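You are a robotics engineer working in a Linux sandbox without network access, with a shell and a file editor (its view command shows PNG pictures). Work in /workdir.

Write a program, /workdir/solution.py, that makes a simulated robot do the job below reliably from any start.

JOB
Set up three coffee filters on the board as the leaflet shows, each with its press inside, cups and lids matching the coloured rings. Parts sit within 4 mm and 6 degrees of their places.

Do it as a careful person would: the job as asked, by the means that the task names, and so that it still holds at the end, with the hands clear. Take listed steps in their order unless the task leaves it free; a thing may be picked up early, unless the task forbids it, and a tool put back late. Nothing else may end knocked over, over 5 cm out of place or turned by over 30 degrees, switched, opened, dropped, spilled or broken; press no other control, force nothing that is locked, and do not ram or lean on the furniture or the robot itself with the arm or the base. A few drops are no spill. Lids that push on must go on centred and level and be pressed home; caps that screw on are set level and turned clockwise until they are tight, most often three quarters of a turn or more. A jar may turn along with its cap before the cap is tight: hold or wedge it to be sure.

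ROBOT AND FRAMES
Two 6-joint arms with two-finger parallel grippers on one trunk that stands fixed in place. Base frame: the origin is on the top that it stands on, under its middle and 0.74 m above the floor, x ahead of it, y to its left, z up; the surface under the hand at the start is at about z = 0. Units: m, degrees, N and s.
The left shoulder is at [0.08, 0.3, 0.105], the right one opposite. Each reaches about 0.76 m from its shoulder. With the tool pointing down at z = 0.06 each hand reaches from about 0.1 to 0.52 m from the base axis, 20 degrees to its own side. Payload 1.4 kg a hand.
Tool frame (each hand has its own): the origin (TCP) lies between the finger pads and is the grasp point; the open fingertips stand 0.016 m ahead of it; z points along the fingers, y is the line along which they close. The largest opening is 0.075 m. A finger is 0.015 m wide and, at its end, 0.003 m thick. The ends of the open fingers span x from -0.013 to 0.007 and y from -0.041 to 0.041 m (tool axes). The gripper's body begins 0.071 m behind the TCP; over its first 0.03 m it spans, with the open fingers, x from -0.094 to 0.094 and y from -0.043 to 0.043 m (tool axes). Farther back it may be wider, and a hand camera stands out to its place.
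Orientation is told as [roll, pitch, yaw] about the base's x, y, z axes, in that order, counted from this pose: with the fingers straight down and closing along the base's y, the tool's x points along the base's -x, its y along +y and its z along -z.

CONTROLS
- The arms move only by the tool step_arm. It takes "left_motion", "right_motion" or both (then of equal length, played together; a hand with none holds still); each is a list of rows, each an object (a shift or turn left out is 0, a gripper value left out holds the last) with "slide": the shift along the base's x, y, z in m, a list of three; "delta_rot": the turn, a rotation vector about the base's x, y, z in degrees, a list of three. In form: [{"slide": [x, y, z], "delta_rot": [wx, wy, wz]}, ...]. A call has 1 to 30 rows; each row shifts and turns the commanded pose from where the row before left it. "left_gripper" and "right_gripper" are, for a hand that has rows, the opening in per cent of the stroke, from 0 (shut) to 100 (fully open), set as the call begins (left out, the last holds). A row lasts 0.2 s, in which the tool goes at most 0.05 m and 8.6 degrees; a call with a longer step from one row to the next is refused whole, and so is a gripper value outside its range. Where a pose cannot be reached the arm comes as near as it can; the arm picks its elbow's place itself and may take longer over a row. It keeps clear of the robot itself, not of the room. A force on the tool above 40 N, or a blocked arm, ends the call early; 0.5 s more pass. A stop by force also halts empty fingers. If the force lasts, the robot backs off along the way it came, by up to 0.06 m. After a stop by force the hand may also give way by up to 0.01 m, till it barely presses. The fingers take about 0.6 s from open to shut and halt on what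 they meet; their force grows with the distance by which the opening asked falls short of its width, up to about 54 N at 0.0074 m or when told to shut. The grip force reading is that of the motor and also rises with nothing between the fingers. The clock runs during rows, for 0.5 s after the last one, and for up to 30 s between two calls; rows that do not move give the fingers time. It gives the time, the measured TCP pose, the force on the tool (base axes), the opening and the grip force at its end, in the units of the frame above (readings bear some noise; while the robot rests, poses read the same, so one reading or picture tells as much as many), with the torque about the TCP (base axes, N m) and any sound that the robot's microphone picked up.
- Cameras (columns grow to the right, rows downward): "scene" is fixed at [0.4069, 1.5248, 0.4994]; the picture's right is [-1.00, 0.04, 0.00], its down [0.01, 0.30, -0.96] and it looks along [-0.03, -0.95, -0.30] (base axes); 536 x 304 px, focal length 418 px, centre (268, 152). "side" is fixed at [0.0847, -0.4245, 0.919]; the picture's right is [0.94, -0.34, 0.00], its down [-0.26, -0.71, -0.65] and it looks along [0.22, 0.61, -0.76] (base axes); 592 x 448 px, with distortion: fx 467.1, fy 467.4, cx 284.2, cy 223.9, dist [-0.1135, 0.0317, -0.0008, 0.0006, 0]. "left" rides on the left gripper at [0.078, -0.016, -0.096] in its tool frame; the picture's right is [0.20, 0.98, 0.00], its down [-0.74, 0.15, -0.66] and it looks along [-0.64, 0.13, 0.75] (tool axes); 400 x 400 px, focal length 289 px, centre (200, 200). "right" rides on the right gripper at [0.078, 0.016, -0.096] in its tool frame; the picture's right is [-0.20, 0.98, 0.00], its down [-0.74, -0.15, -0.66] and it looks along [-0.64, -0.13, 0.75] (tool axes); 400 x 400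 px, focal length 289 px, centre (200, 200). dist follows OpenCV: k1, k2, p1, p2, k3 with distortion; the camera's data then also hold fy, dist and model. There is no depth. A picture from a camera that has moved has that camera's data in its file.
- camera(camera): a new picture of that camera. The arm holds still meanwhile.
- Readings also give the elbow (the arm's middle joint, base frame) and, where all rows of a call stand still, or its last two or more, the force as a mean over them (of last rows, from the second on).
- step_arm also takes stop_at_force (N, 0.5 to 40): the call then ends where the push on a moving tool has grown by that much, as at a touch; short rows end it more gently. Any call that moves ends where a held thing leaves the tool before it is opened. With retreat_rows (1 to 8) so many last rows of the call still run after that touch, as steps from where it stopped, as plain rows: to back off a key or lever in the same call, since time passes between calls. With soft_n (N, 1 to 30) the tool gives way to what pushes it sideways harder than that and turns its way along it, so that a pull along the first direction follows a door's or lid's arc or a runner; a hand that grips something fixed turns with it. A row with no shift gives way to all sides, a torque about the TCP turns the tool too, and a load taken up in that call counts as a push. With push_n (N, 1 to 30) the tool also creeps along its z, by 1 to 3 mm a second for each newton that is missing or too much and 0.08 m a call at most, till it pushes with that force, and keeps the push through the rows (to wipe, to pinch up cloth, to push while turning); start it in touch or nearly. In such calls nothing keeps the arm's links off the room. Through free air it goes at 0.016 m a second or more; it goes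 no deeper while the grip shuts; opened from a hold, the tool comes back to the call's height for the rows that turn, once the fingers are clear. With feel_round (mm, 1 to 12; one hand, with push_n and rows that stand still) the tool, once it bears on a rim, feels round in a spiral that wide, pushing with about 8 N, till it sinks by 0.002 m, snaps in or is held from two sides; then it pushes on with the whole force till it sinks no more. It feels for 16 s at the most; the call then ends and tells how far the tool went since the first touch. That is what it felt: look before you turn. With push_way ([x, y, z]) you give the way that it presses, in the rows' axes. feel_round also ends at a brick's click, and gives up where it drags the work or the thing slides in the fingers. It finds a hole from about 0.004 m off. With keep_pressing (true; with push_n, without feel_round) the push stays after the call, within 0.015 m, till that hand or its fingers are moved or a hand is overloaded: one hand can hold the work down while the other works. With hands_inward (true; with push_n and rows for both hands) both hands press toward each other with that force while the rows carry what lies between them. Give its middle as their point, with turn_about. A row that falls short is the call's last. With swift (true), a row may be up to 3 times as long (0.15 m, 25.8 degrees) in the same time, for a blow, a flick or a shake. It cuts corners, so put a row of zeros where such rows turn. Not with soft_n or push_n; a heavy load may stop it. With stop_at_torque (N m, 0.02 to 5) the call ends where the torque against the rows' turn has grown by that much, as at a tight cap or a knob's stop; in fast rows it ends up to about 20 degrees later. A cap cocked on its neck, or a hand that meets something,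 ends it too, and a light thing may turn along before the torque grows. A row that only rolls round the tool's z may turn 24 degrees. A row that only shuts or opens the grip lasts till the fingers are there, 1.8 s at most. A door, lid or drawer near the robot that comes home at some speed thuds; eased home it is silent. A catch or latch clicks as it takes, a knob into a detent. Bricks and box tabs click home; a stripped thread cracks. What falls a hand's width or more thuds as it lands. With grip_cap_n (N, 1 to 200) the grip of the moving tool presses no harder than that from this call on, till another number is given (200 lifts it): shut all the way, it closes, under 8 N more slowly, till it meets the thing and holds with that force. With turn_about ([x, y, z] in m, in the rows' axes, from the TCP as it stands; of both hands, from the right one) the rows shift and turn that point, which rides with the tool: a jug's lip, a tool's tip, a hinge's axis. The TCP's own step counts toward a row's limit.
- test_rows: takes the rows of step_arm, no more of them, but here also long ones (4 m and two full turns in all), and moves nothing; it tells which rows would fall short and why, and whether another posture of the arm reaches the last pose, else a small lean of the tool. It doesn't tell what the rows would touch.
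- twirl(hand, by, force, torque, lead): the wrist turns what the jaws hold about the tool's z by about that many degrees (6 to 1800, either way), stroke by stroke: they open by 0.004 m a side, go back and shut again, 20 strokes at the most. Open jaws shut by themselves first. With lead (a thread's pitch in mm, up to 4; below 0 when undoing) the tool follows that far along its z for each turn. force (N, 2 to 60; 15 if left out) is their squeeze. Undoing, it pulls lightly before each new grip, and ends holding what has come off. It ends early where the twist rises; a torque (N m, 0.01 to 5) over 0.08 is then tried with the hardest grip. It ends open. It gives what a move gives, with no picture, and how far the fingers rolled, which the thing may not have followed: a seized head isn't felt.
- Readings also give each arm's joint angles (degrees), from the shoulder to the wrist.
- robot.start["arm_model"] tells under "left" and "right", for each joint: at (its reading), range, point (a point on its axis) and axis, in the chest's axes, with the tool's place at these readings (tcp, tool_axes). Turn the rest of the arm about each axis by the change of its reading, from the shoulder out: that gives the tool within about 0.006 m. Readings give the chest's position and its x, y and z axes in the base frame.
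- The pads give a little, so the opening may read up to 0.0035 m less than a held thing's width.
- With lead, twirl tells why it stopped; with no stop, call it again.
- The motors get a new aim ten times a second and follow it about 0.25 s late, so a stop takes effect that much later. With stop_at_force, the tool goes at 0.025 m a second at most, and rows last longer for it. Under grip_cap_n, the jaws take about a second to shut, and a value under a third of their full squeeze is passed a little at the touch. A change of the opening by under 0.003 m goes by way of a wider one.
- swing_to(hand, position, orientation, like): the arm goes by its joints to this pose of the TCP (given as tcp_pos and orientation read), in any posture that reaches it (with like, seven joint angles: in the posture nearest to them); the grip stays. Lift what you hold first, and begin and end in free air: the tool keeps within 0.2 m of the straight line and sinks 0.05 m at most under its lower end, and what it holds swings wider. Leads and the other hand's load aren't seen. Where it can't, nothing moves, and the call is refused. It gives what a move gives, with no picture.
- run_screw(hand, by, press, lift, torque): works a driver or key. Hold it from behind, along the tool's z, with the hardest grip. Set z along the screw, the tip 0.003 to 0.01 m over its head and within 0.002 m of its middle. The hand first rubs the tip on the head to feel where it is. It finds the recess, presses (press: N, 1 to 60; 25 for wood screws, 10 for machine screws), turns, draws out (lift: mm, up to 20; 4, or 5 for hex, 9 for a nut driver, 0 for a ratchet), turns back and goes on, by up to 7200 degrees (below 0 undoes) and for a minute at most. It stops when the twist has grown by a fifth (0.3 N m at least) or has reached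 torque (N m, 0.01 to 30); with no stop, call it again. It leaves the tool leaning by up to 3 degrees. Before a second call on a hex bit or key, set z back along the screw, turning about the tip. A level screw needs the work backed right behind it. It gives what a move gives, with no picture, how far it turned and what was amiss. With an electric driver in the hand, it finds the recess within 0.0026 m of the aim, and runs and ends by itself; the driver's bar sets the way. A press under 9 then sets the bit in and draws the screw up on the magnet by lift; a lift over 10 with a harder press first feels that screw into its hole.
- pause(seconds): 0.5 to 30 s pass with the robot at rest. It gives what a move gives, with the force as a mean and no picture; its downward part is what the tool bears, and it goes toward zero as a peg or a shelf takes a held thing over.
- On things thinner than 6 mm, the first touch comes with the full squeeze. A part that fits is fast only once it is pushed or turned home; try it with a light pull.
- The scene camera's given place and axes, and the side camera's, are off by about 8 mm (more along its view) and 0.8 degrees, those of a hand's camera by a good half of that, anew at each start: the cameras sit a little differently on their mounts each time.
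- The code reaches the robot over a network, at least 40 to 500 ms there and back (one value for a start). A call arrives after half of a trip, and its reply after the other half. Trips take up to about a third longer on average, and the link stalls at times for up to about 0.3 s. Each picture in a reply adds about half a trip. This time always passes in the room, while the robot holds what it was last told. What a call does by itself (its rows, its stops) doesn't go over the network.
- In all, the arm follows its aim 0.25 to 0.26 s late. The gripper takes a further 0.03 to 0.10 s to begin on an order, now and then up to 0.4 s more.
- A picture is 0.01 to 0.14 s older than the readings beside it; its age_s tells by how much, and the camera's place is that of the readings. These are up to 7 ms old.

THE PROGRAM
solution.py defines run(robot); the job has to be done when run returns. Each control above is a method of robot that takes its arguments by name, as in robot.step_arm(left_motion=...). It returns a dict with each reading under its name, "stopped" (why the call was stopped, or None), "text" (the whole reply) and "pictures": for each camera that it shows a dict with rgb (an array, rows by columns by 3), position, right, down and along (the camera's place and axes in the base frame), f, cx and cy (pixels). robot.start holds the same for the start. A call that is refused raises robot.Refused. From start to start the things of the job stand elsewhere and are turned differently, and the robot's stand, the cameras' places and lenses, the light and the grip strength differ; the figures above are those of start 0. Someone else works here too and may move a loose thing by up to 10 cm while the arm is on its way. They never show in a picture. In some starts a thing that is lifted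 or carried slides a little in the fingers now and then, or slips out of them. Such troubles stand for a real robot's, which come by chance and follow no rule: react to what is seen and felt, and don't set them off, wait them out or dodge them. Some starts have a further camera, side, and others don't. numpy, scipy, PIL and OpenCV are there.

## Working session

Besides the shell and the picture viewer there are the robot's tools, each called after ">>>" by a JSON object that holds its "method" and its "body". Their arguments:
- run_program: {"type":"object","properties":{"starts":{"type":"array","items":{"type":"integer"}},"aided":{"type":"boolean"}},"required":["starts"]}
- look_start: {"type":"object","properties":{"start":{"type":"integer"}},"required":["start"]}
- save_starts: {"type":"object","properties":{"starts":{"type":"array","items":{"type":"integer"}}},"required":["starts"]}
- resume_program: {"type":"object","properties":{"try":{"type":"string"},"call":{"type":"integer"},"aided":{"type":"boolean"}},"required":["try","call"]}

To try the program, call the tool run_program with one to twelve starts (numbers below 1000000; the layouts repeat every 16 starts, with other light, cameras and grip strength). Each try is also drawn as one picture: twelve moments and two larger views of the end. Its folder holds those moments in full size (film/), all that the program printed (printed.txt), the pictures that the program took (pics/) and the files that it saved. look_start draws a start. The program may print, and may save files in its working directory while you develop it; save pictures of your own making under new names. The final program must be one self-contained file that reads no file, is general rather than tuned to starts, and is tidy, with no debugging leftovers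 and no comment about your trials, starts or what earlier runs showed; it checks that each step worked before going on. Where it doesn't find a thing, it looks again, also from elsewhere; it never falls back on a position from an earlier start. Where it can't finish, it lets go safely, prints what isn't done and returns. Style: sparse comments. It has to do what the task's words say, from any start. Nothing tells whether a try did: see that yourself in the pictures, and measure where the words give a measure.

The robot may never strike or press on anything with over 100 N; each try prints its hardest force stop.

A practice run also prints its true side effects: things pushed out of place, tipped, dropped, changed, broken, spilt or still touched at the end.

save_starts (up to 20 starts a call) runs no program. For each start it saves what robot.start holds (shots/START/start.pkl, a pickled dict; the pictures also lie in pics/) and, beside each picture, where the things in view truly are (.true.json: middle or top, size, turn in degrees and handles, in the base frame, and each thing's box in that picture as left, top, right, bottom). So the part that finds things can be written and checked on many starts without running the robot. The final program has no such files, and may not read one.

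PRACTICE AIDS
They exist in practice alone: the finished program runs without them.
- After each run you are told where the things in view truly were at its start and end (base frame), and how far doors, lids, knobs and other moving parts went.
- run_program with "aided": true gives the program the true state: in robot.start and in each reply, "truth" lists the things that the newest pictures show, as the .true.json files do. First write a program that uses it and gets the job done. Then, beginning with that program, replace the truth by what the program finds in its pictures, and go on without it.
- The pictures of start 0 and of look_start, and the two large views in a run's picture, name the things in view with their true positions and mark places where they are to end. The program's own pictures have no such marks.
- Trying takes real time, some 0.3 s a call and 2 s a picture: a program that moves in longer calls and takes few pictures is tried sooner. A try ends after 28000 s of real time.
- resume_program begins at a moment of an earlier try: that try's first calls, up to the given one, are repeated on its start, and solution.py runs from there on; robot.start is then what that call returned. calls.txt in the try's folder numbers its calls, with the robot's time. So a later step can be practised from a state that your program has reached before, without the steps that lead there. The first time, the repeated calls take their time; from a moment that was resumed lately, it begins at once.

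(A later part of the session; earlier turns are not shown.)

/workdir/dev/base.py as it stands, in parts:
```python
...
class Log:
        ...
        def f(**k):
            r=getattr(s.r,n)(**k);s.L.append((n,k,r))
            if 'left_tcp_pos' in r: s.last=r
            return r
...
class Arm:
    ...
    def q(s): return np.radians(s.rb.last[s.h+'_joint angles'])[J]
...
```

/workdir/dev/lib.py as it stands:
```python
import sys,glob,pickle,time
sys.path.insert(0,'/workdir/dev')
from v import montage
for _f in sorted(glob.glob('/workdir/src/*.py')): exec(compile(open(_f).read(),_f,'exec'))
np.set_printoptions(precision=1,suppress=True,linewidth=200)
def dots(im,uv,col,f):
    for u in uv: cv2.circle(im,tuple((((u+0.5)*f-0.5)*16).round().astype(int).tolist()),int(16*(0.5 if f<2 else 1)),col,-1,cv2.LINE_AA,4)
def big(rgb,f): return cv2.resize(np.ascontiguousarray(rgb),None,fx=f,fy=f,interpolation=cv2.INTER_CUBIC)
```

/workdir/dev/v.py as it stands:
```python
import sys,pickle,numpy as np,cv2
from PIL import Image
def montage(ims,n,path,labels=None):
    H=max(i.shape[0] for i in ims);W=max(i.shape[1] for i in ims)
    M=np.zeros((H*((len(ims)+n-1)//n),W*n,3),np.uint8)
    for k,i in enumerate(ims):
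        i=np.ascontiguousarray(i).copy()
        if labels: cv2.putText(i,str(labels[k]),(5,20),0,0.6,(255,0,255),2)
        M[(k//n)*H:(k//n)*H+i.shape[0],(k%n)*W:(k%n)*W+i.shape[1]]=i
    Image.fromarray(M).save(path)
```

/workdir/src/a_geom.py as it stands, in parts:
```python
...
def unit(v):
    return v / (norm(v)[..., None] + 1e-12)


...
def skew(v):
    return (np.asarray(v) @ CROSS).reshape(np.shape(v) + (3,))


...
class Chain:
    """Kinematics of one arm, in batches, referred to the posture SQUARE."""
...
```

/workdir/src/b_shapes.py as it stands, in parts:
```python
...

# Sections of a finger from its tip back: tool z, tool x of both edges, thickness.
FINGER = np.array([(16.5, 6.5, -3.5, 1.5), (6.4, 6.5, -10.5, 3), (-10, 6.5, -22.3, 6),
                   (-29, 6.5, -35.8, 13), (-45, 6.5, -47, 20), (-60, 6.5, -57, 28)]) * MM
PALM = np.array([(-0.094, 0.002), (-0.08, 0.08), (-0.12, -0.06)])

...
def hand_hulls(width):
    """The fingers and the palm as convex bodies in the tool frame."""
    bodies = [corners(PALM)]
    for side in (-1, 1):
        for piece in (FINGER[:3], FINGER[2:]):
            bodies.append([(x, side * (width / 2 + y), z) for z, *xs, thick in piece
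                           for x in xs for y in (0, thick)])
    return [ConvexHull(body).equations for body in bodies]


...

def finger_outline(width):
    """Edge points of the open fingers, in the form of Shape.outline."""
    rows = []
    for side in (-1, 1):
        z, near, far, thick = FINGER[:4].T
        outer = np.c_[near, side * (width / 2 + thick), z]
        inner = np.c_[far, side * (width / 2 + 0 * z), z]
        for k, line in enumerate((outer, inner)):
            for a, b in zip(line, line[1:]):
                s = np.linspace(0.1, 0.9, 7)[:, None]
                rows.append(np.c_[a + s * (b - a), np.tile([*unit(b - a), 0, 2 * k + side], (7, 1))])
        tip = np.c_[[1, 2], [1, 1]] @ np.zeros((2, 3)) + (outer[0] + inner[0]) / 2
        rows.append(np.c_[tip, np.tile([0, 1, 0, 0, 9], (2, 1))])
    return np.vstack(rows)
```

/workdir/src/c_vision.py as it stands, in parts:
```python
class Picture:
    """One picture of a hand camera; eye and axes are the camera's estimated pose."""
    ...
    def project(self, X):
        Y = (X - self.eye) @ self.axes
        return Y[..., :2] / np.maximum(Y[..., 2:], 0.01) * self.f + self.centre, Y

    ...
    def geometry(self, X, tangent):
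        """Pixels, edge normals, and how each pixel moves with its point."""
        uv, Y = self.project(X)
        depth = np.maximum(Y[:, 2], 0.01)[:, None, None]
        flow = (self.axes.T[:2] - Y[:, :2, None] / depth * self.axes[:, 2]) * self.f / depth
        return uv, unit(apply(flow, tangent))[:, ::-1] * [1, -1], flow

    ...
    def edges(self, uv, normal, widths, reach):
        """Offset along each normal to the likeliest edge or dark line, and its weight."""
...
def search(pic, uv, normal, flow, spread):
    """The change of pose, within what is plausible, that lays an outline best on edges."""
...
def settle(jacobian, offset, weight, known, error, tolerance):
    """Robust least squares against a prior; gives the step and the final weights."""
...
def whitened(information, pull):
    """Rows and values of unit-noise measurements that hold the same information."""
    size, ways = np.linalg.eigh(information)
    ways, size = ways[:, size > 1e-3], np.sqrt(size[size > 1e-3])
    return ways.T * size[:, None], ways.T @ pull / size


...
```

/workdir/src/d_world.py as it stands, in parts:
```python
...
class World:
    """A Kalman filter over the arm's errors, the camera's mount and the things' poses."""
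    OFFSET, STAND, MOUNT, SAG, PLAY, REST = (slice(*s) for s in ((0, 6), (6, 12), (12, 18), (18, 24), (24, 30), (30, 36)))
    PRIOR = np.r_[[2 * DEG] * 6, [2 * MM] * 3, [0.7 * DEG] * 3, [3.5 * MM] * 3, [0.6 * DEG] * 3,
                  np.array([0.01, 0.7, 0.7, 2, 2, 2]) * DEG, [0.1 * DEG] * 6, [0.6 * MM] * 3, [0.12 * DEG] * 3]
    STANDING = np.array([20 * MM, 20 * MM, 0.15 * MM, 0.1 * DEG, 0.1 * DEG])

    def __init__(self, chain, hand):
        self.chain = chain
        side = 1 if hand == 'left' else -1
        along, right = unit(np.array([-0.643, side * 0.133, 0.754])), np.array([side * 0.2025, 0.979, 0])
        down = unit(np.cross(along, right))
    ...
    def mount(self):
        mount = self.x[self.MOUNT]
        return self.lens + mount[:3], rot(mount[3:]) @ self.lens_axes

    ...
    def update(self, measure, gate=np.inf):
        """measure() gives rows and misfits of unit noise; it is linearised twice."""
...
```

View /workdir/view/a.png

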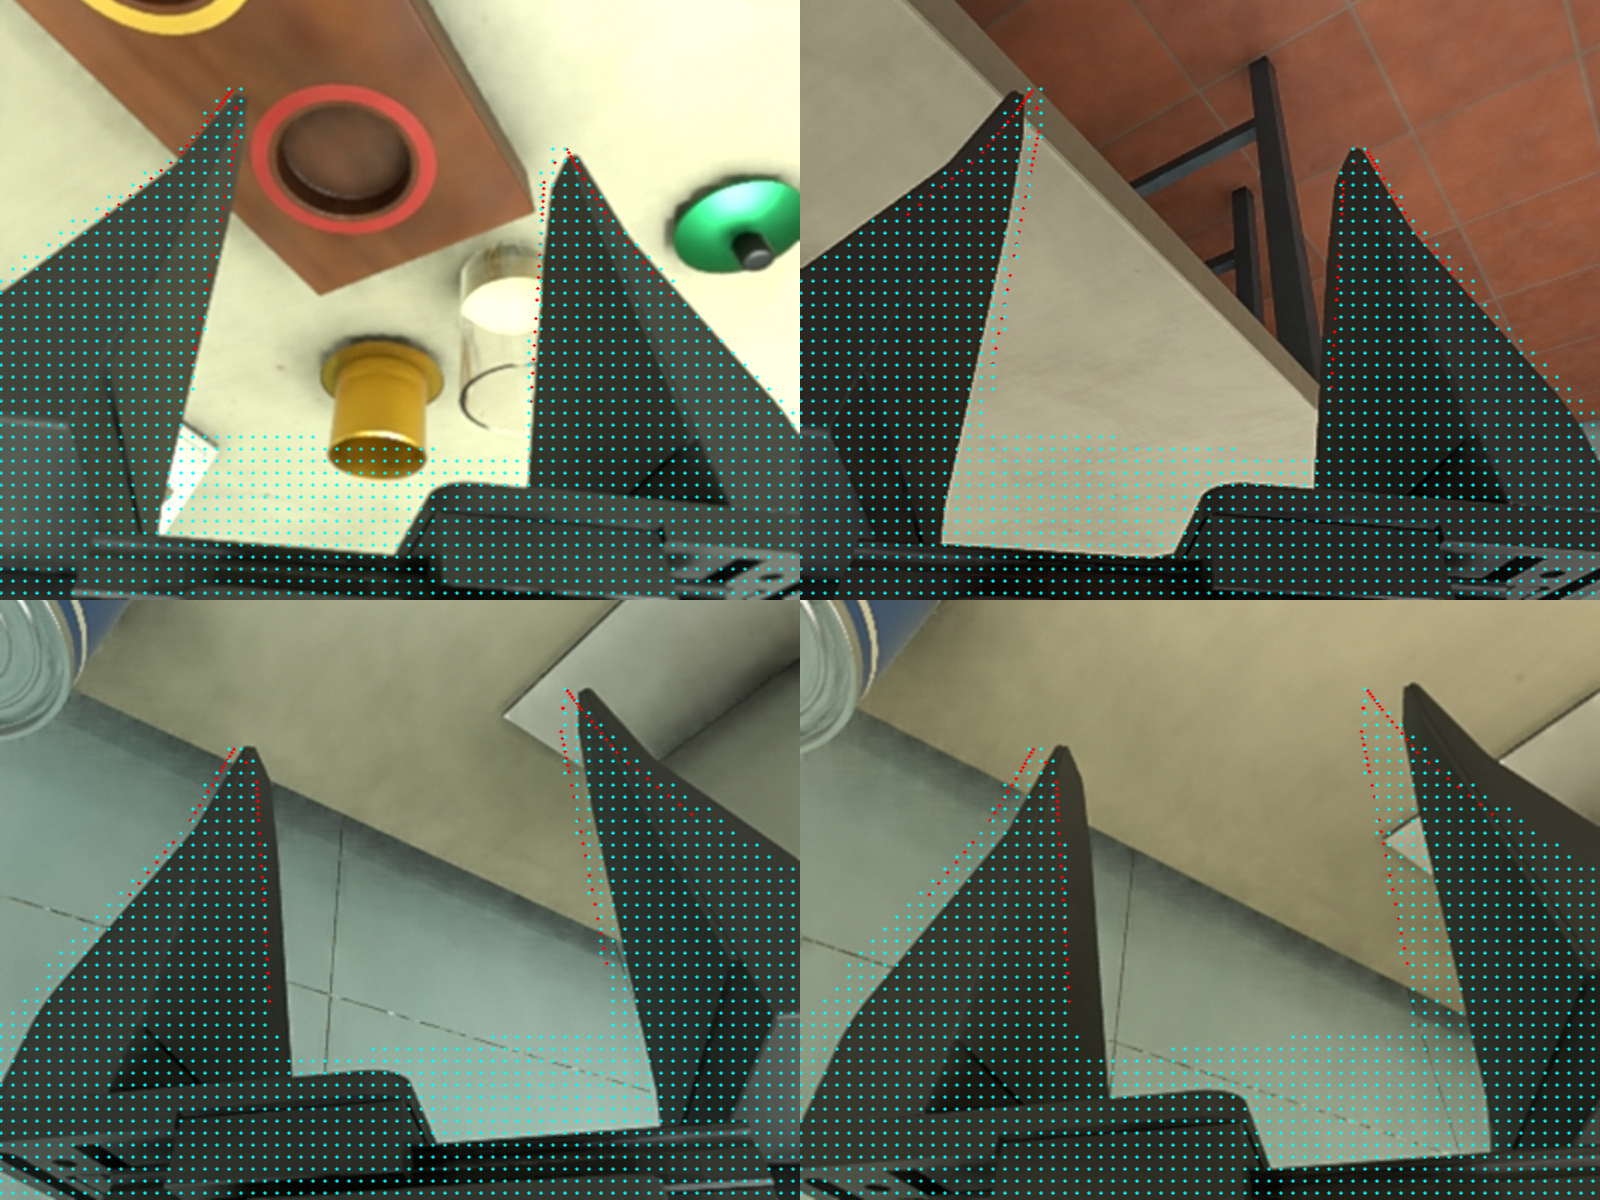

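```bash
cd /workdir; python - <<'EOF'
s=open('src/b_shapes.py').read()
a=s.index('def finger_outline');
s=s[:a]+'''def finger_outline(width):
    """Points and tangents of the open fingers' outline as the hand camera sees it."""
    z, near, far, thick = FINGER[:4].T
    s = np.linspace(0.15, 0.85, 6)[:, None]
    points, tangents = [], []
    for side in (-1, 1):
        outer = np.c_[near, side * (width / 2 + thick), z]
        inner = np.c_[far, side * (width / 2 + 0 * z), z]
        for a, b in [*zip(outer, outer[1:]), *zip(inner, inner[1:])]:
            points.append(a + s * (b - a))
            tangents += [unit(b - a)] * len(s)
        points.append([(outer[0][0], side * (width / 2 + y), z[0]) for y in (0, 0.4 * MM)])
        tangents += [EY] * 2
    return np.vstack(points), np.array(tangents)

'''
s=s.replace("PALM = np.array([(-0.094, 0.002), (-0.08, 0.08), (-0.12, -0.06)])","PALM = np.array([(-0.094, 0.002), (-0.08, 0.08), (-0.12, -0.067)])")
open('src/b_shapes.py','w').write(s)
s=open('src/d_world.py').read()
s+='''    def find_fingers(self, pic, width):
        """Measures the camera's mount by the outline of the open fingers."""
        X, tangent = finger_outline(width)
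        s, before = self.MOUNT, self.x.copy()
        spread = self.P[s, s] + np.diag([0.3 * MM] * 3 + [0.05 * DEG] * 3) ** 2
        for reach in (0, 4, 3, 2, 1.5, 1.5):
            pic.eye, pic.axes = self.mount()
            uv, normal, flow = pic.geometry(X, tangent)
            flow = np.concatenate([-flow, flow @ skew(X - pic.eye)], 2)
            if not reach:
                self.x[s] += search(pic, uv, normal, flow, spread)
                continue
            J = (normal[:, None] @ flow)[:, 0]
            offset, weight = pic.edges(uv, normal, np.zeros(len(uv)), reach)
            step, w = settle(J, offset, weight, np.linalg.inv(spread), (self.x - before)[s], reach)
            self.x[s] += step
        offset, found, self.x = offset - J @ step, self.x[s].copy(), before
        self.dbg = (found, uv, normal, offset, weight)
        if np.mean(weight * (abs(offset) < 1.2)) < 0.7:
            return False
        rows, values = whitened(J.T * w @ J / 4, J.T @ (w * offset) / 4)
        H = np.zeros((len(rows), len(self.x)))
        H[:, s] = rows
        return self.update(lambda: (H, values + rows @ (found - self.x[s])), 40)

'''
open('src/d_world.py','w').write(s)
EOF
cat > dev/t7.py <<'EOF'
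exec(open('/workdir/dev/lib.py').read())
for h in ('left','right'):
  M=[];O=[];Wt=[];ims=[]
  for s in range(32):
    st=pickle.load(open(f'shots/{s}/start.pkl','rb'));W=World(Chain(st,h),h);pic=Picture(st['pictures'][h])
    ok=W.find_fingers(pic,st[h+'_gripper_width']);f,uv,n,o,w=W.dbg;q=np.mean(w*(abs(o)<1.2))
    if not ok: print(s,h,q.round(2),end='; ')
    if q>0.6: M.append(np.r_[f[:3]/MM,f[3:]/DEG]);O.append(o);Wt.append(w)
    if s<8: im=big(st['pictures'][h]['rgb'],3);dots(im,uv,(255,0,0),3);ims+=[im[380:760,150:550],im[380:760,700:1100]]
  print();print(h,np.mean(M,0).round(2).tolist(),np.std(M,0),np.sqrt(np.diag(W.P)[12:15])*1e3)
  O=np.array(O);Wt=np.array(Wt);print(((O*Wt).sum(0)/(Wt.sum(0)+1e-9)).reshape(2,-1),Wt.mean(0).reshape(2,-1),O.std(0).mean())
montage(ims[:8],4,'view/a.png')
EOF
python dev/t7.py
```

```text
left [1.72, -1.66, -0.96, -0.22, -1.1, -0.68] [3.8 3.5 3.9 0.3 0.2 0.2] [0.6 1.3 0.6]
[[ 0.6  0.   0.7  0.6  0.1 -0.  -0.2 -0.3 -0.4 -0.4 -0.5 -0.5  0.5  1.   0.9  0.7  0.3 -0.  -1.  -0.4  0.1  0.1  0.2  0.2  0.5  0.6  0.7  0.7  0.6  0.4  0.  -0.2 -0.4 -0.6 -0.8 -1.  -0.1 -0.2]
 [-0.2 -0.4 -0.7 -0.3 -0.1 -0.   0.1  0.2  0.2  0.3  0.3  0.4 -0.3 -0.5 -0.2  0.1  0.4  0.8  1.2  1.1  0.6  0.4  0.4  0.2 -0.2 -0.3 -0.5 -0.5 -0.5 -0.4 -0.3 -0.3 -0.2 -0.1 -0.  -0.  -0.4 -0.1]] [[0.  0.  0.  0.3 1.  1.  1.  1.  1.  1.  1.  1.  0.9 1.  0.9 1.  1.  1.  1.  1.  1.  1.  1.  0.9 1.  1.  1.  1.  1.  0.9 1.  1.  1.  1.  1.  1.  0.1 0.1]
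 [0.1 0.  0.5 1.  1.  1.  1.  1.  1.  1.  1.  1.  1.  1.  1.  1.  1.  1.  0.7 1.  1.  1.  1.  1.  1.  1.  1.  1.  1.  0.9 1.  1.  1.  0.9 1.  1.  0.1 0.1]] 0.3049594584764576
9 right 0.48; 
right [-0.17, 1.27, 0.47, 0.15, -1.18, 0.65] [3.7 3.3 3.8 0.3 0.3 0.3] [0.6 1.2 0.6]
[[ 0.3  0.5  0.7  0.3  0.1  0.  -0.1 -0.3 -0.3 -0.3 -0.3 -0.4  0.3  0.5  0.2 -0.1 -0.4 -0.7 -1.  -1.2 -0.6 -0.5 -0.4 -0.3  0.1  0.4  0.5  0.5  0.6  0.5  0.3  0.2  0.2  0.1  0.  -0.   0.3  0.1]
 [-1.  -0.2  0.6 -0.6 -0.2 -0.   0.2  0.3  0.3  0.4  0.5  0.5 -0.5 -1.2 -1.  -0.7 -0.3  0.2  1.   0.3  0.  -0.1 -0.2 -0.2 -0.4 -0.5 -0.7 -0.7 -0.5 -0.4  0.   0.3  0.5  0.7  0.9  1.1  0.4 -0.2]] [[0.1 0.1 0.3 0.9 1.  1.  1.  1.  1.  1.  1.  1.  1.  1.  1.  1.  1.  1.  0.6 1.  0.9 0.9 0.9 0.9 0.9 1.  0.9 1.  1.  1.  1.  1.  1.  1.  1.  1.  0.  0. ]
 [0.  0.  0.  0.3 1.  1.  1.  1.  1.  1.  1.  1.  1.  1.  1.  1.  1.  1.  1.  1.  1.  1.  0.9 1.  0.9 1.  1.  1.  1.  1.  1.  1.  1.  1.  1.  1.  0.1 0.1]] 0.2942008006602914
```

View /workdir/view/a.png

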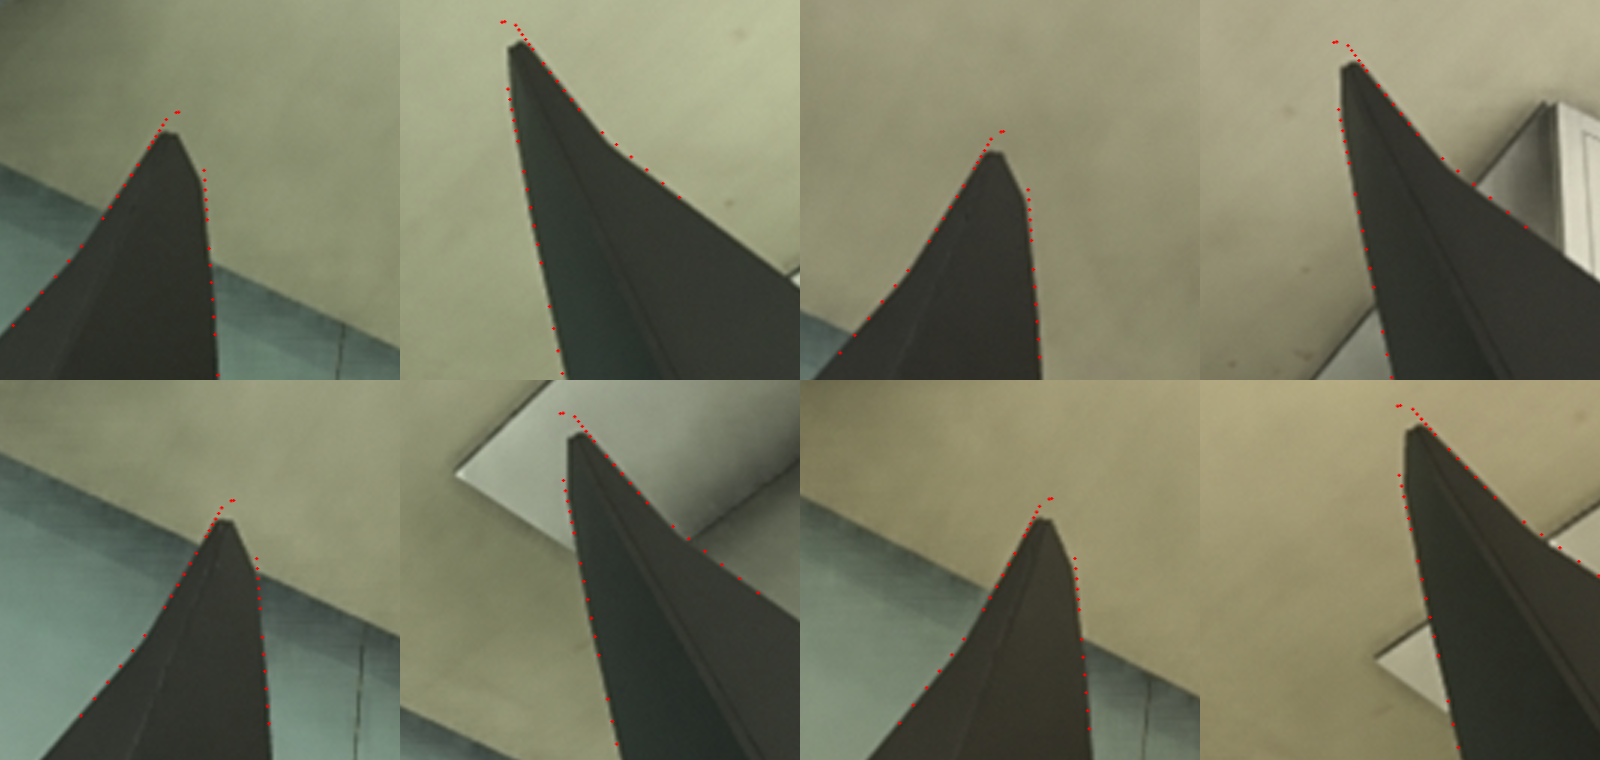

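```bash
cd /workdir; cat > dev/t8.py <<'EOF'
exec(open('/workdir/dev/lib.py').read())
D=[]
for h in ('left','right'):
  for s in range(32):
    st=pickle.load(open(f'shots/{s}/start.pkl','rb'));W=World(Chain(st,h),h);pic=Picture(st['pictures'][h]);w=st[h+'_gripper_width']
    if W.find_fingers(pic,w): W.x[12:18]=W.dbg[0]+[0,0,0,0,0,0];D.append((W,pic,w))
V0=np.array([(-37,0,-29),(-5,0,13),(6.5,0,13.5),(6.5,2,13.5),(6.5,5,-8),(6.5,13,-29)],float)
free=[(0,0),(1,0),(1,2),(2,2),(3,1),(3,2),(4,1),(4,2),(5,1),(2,0),(3,0),(4,0),(5,0)];sig=np.array([3,3,3,3,2,3,2,4,3,1,1,2,3.])
def outline(V,w):
    X=[];T=[]
    for side in(-1,1):
        U=V*MM;U[:,1]=side*(w/2+U[:,1])
        for a,b,n in zip(U,U[1:],(14,6,3,12,8)):
            s=np.linspace(.2,.8,n)[:,None] if n<7 else np.linspace(.08,.9,n)[:,None];X.append(a+s*(b-a));T+=[unit(b-a)]*n
    return np.vstack(X),np.array(T)
V=V0.copy();pr=np.diag(1/np.r_[[3.7*MM]*3,[0.45*DEG]*3]**2)
for it,reach in enumerate((5,5,4,4,3,3,2,2,2,1.5,1.5,1.5)):
    H=np.diag(1/sig**2);b=-np.array([V[f]-V0[f] for f in free])/sig**2;keep=[];O=[]
    for W,pic,w in D:
        pic.eye,pic.axes=W.mount();X,T=outline(V,w);uv,n,flow=pic.geometry(X,T);G=(n[:,None]@flow)[:,0];Jc=np.c_[-G,(G[:,None]@skew(X-pic.eye))[:,0]]
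        Js=[]
        for f in free: U=V.copy();U[f]+=1;Js.append(dot(G,outline(U,w)[0]-X))
        Js=np.array(Js).T;o,wt=pic.edges(uv,n,np.zeros(len(uv)),reach);O.append(np.where(wt>0.3,o,np.nan));wt=wt/(1+(o/reach*1.5)**2)/0.3**2
        Hc=Jc.T*wt@Jc+pr;Hcs=Jc.T*wt@Js;bc=Jc.T@(wt*o)-pr@W.x[12:18];K=np.linalg.solve(Hc,Hcs)
        H+=Js.T*wt@Js-Hcs.T@K;b+=Js.T@(wt*o)-K.T@bc;keep.append((np.linalg.solve(Hc,bc),K))
    d=np.linalg.solve(H,b)
    for f,x in zip(free,d): V[f]+=x
    for (W,_,_),(c,K) in zip(D,keep): W.x[12:18]+=c-K@d
print(V.round(2).tolist());M=np.array([np.r_[W.x[12:15]/MM,W.x[15:18]/DEG] for W,_,_ in D]);print(M[:32].mean(0).round(2).tolist(),M[32:].mean(0).round(2).tolist(),M.std(0).round(2).tolist());print(np.nanmean(O[:32],0),np.nanstd(O,0).mean(),np.isnan(O).mean())
ims=[]
for W,pic,w in D[:4]:
    im=big(np.clip(pic.rgb,0,255).astype(np.uint8),4);dots(im,pic.project(outline(V,w)[0])[0],(255,0,0),4);ims+=[im[500:900,250:650],im[600:1000,950:1350]]
montage(ims,4,'view/a.png')
EOF
python dev/t8.py 2>&1 | grep -v Warn
```

```text
[[-37.47, 0.0, -29.0], [-6.98, 0.0, 14.98], [5.44, 0.0, 15.23], [6.79, 2.28, 14.63], [9.41, 5.48, -15.63], [11.01, 9.25, -29.0]]
[0.86, 2.74, -0.81, 1.03, 0.06, 0.53] [-0.97, -2.99, 0.82, -1.12, -0.06, -0.5] [3.52, 4.03, 4.09, 1.13, 0.29, 0.6]
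[ 0.6  0.4  0.4  0.2  0.1 -0.  -0.1 -0.3 -0.3 -0.5 -0.4 -0.2 -0.   0.2  0.1 -0.  -0.  -0.1  0.   0.1  0.1  0.1  0.3  0.1  0.1  0.1  0.   0.   0.  -0.  -0.  -0.1 -0.  -0.  -0.1 -0.1 -0.   0.   0.1
  0.1  0.   0.  -0.1 -0.   0.1  0.   0.1  0.1  0.1  0.2  0.1  0.2  0.2  0.1 -0.2 -0.4 -0.7 -0.1  0.1  0.1  0.  -0.  -0.1  0.1  0.2  0.2  0.1  0.   0.   0.   0.  -0.  -0.  -0.  -0.  -0.1 -0.1 -0.1
  0.1  0.1  0.1  0.   0.   0.  -0.  -0. ] 0.1892149505202262 0.011443337024732374
```

View /workdir/view/a.png

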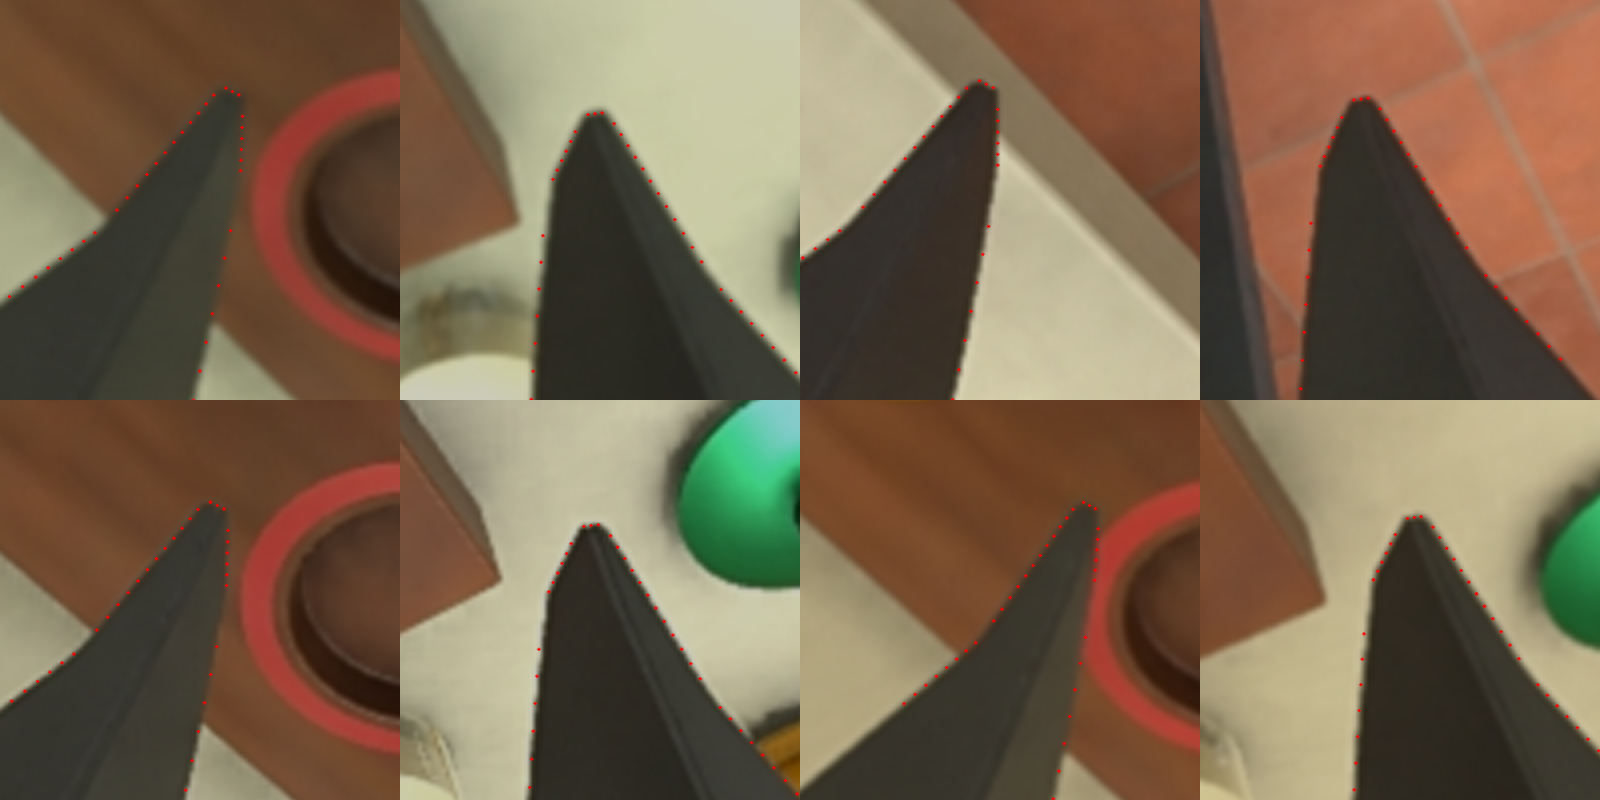

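```bash
cd /workdir; python - <<'EOF'
s=open('dev/t8.py').read()
s=s.replace("V0=np.array([(-37,0,-29),(-5,0,13),","V0=np.array([(-37,0,-29),(-22,0,-8),(-6,0,15),").replace("(6.5,0,13.5),(6.5,2,13.5),(6.5,5,-8),(6.5,13,-29)","(6.5,0,15),(6.5,2,15),(7,6,-13),(7,11,-29)")
a=s.index('free=');b=s.index('def outline')
s=s[:a]+"free=[(i,j) for i in range(7) for j in range(3) if (i,j) not in((0,2),(1,2),(6,2))];sig=np.array([1.0 if (i in(2,3,4) and j<2) else 3 for i,j in free])\n"+s[b:]
s=s.replace("(14,6,3,12,8)","(7,8,6,3,12,8)").replace("(5,5,4,4,3,3,2,2,2,1.5,1.5,1.5)","(5,5,4,4,3,3,2,2,2,2,2,2,1.5,1.5,1.5)").replace('/0.3**2','/0.5**2')
open('dev/t8.py','w').write(s)
EOF
python dev/t8.py 2>&1 | grep -v Warn
```

```text
[[-35.43, -0.27, -29.0], [-16.15, -1.72, -8.0], [-2.38, -1.85, 7.33], [7.54, -1.79, 7.53], [8.31, 0.61, 7.66], [8.2, 5.32, -18.07], [8.38, 9.67, -29.0]]
[-0.7, 0.53, -2.36, -0.04, -0.07, 0.01] [-2.63, -0.76, -0.92, -0.04, -0.1, 0.04] [3.7, 3.31, 3.78, 0.27, 0.22, 0.27]
[-0.1 -0.  -0.   0.1  0.1  0.1  0.1 -0.  -0.1 -0.1 -0.1 -0.1 -0.   0.   0.  -0.   0.  -0.  -0.1 -0.   0.2 -0.  -0.1  0.1  0.   0.   0.   0.   0.   0.  -0.  -0.  -0.   0.  -0.  -0.1 -0.1 -0.1  0.1
  0.1  0.   0.   0.  -0.   0.1  0.  -0.  -0.  -0.  -0.1 -0.1  0.   0.1  0.1  0.1  0.  -0.  -0.1 -0.1 -0.   0.   0.   0.   0.   0.  -0.1  0.1 -0.   0.  -0.  -0.   0.   0.  -0.  -0.  -0.  -0.  -0.
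 -0.  -0.   0.1 -0.   0.  -0.   0.   0.   0.  -0. ] 0.1475297027450194 0.011724386724386724
```

```bash
cd /workdir; sed -i 's/sig=np.array(\[1.0 if (i in(2,3,4) and j<2) else 3 for i,j in free\])/sig=np.array([0.005 if (i in(2,3) and j==1) else 5 for i,j in free])/' dev/t8.py; python dev/t8.py 2>&1 | grep -v Warn | head -2
```

```text
[[-41.01, 1.76, -29.0], [-21.63, 0.21, -8.0], [-5.08, -0.0, 11.02], [5.75, 0.0, 11.06], [6.5, 2.54, 11.26], [6.47, 7.45, -15.91], [6.71, 12.66, -29.0]]
[1.03, -0.17, -4.17, 0.0, -0.07, 0.03] [-0.98, -0.1, -2.67, -0.08, -0.11, 0.01] [3.89, 3.4, 3.97, 0.27, 0.22, 0.26]
```

```bash
cd /workdir; python - <<'EOF'
s=open('src/b_shapes.py').read()
a=s.index('# Sections of a finger');b=s.index('PALM =')
s=s[:a]+'''# Sections of a finger from its tip back: tool z, tool x of its far edge, thickness.
FINGER = np.array([(15.2, -5, 2.5), (-12, -29, 7.5), (-25, -41, 12.7), (-62, -62, 29)]) * MM
FINGER_EDGE = 6.5 * MM
# Its outline for the hand camera, with y counted from the pad.
FINGER_OUTLINE = np.array([(-41, 1.76, -25.1), (-21.6, 0.2, -4.1), (-5.1, 0, 14.9), (5.75, 0, 15),
                           (6.5, 2.54, 15.15), (6.5, 7.45, -12), (6.7, 12.66, -25.1)]) * MM
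'''+s[b:]
a=s.index('        for piece in (FINGER');b=s.index('    return [ConvexHull')
s=s[:a]+'''        for piece in (FINGER[:2], FINGER[1:]):
            bodies.append([(x, side * (width / 2 + y), z) for z, far, thick in piece
                           for x in (FINGER_EDGE, far) for y in (0, thick)])
'''+s[b:]
a=s.index('def finger_outline')
s=s[:a]+'''def finger_outline(width):
    points, tangents = [], []
    for side in (-1, 1):
        line = (FINGER_OUTLINE + EY * width / 2) * [1, side, 1]
        for a, b, n in zip(line, line[1:], (7, 8, 6, 3, 12, 8)):
            points.append(a + np.linspace(0.18, 0.82, n)[:, None] * (b - a))
            tangents += [unit(b - a)] * n
    return np.vstack(points), np.array(tangents)

'''
open('src/b_shapes.py','w').write(s)
s=open('src/d_world.py').read()
s=s.replace("[3.5 * MM] * 3, [0.6 * DEG] * 3","[4 * MM] * 3, [0.35 * DEG] * 3")
open('src/d_world.py','w').write(s)
EOF
python dev/t7.py | grep -E "left|right"
```

```text
left [1.02, -0.2, -0.3, -0.01, -0.05, 0.02] [3.7 3.5 3.9 0.3 0.2 0.2] [0.4 0.7 0.4]
right [-1.2, 0.05, 1.57, -0.08, -0.07, 0.02] [3.8 3.4 4.3 0.3 0.2 0.3] [0.4 0.7 0.5]
```

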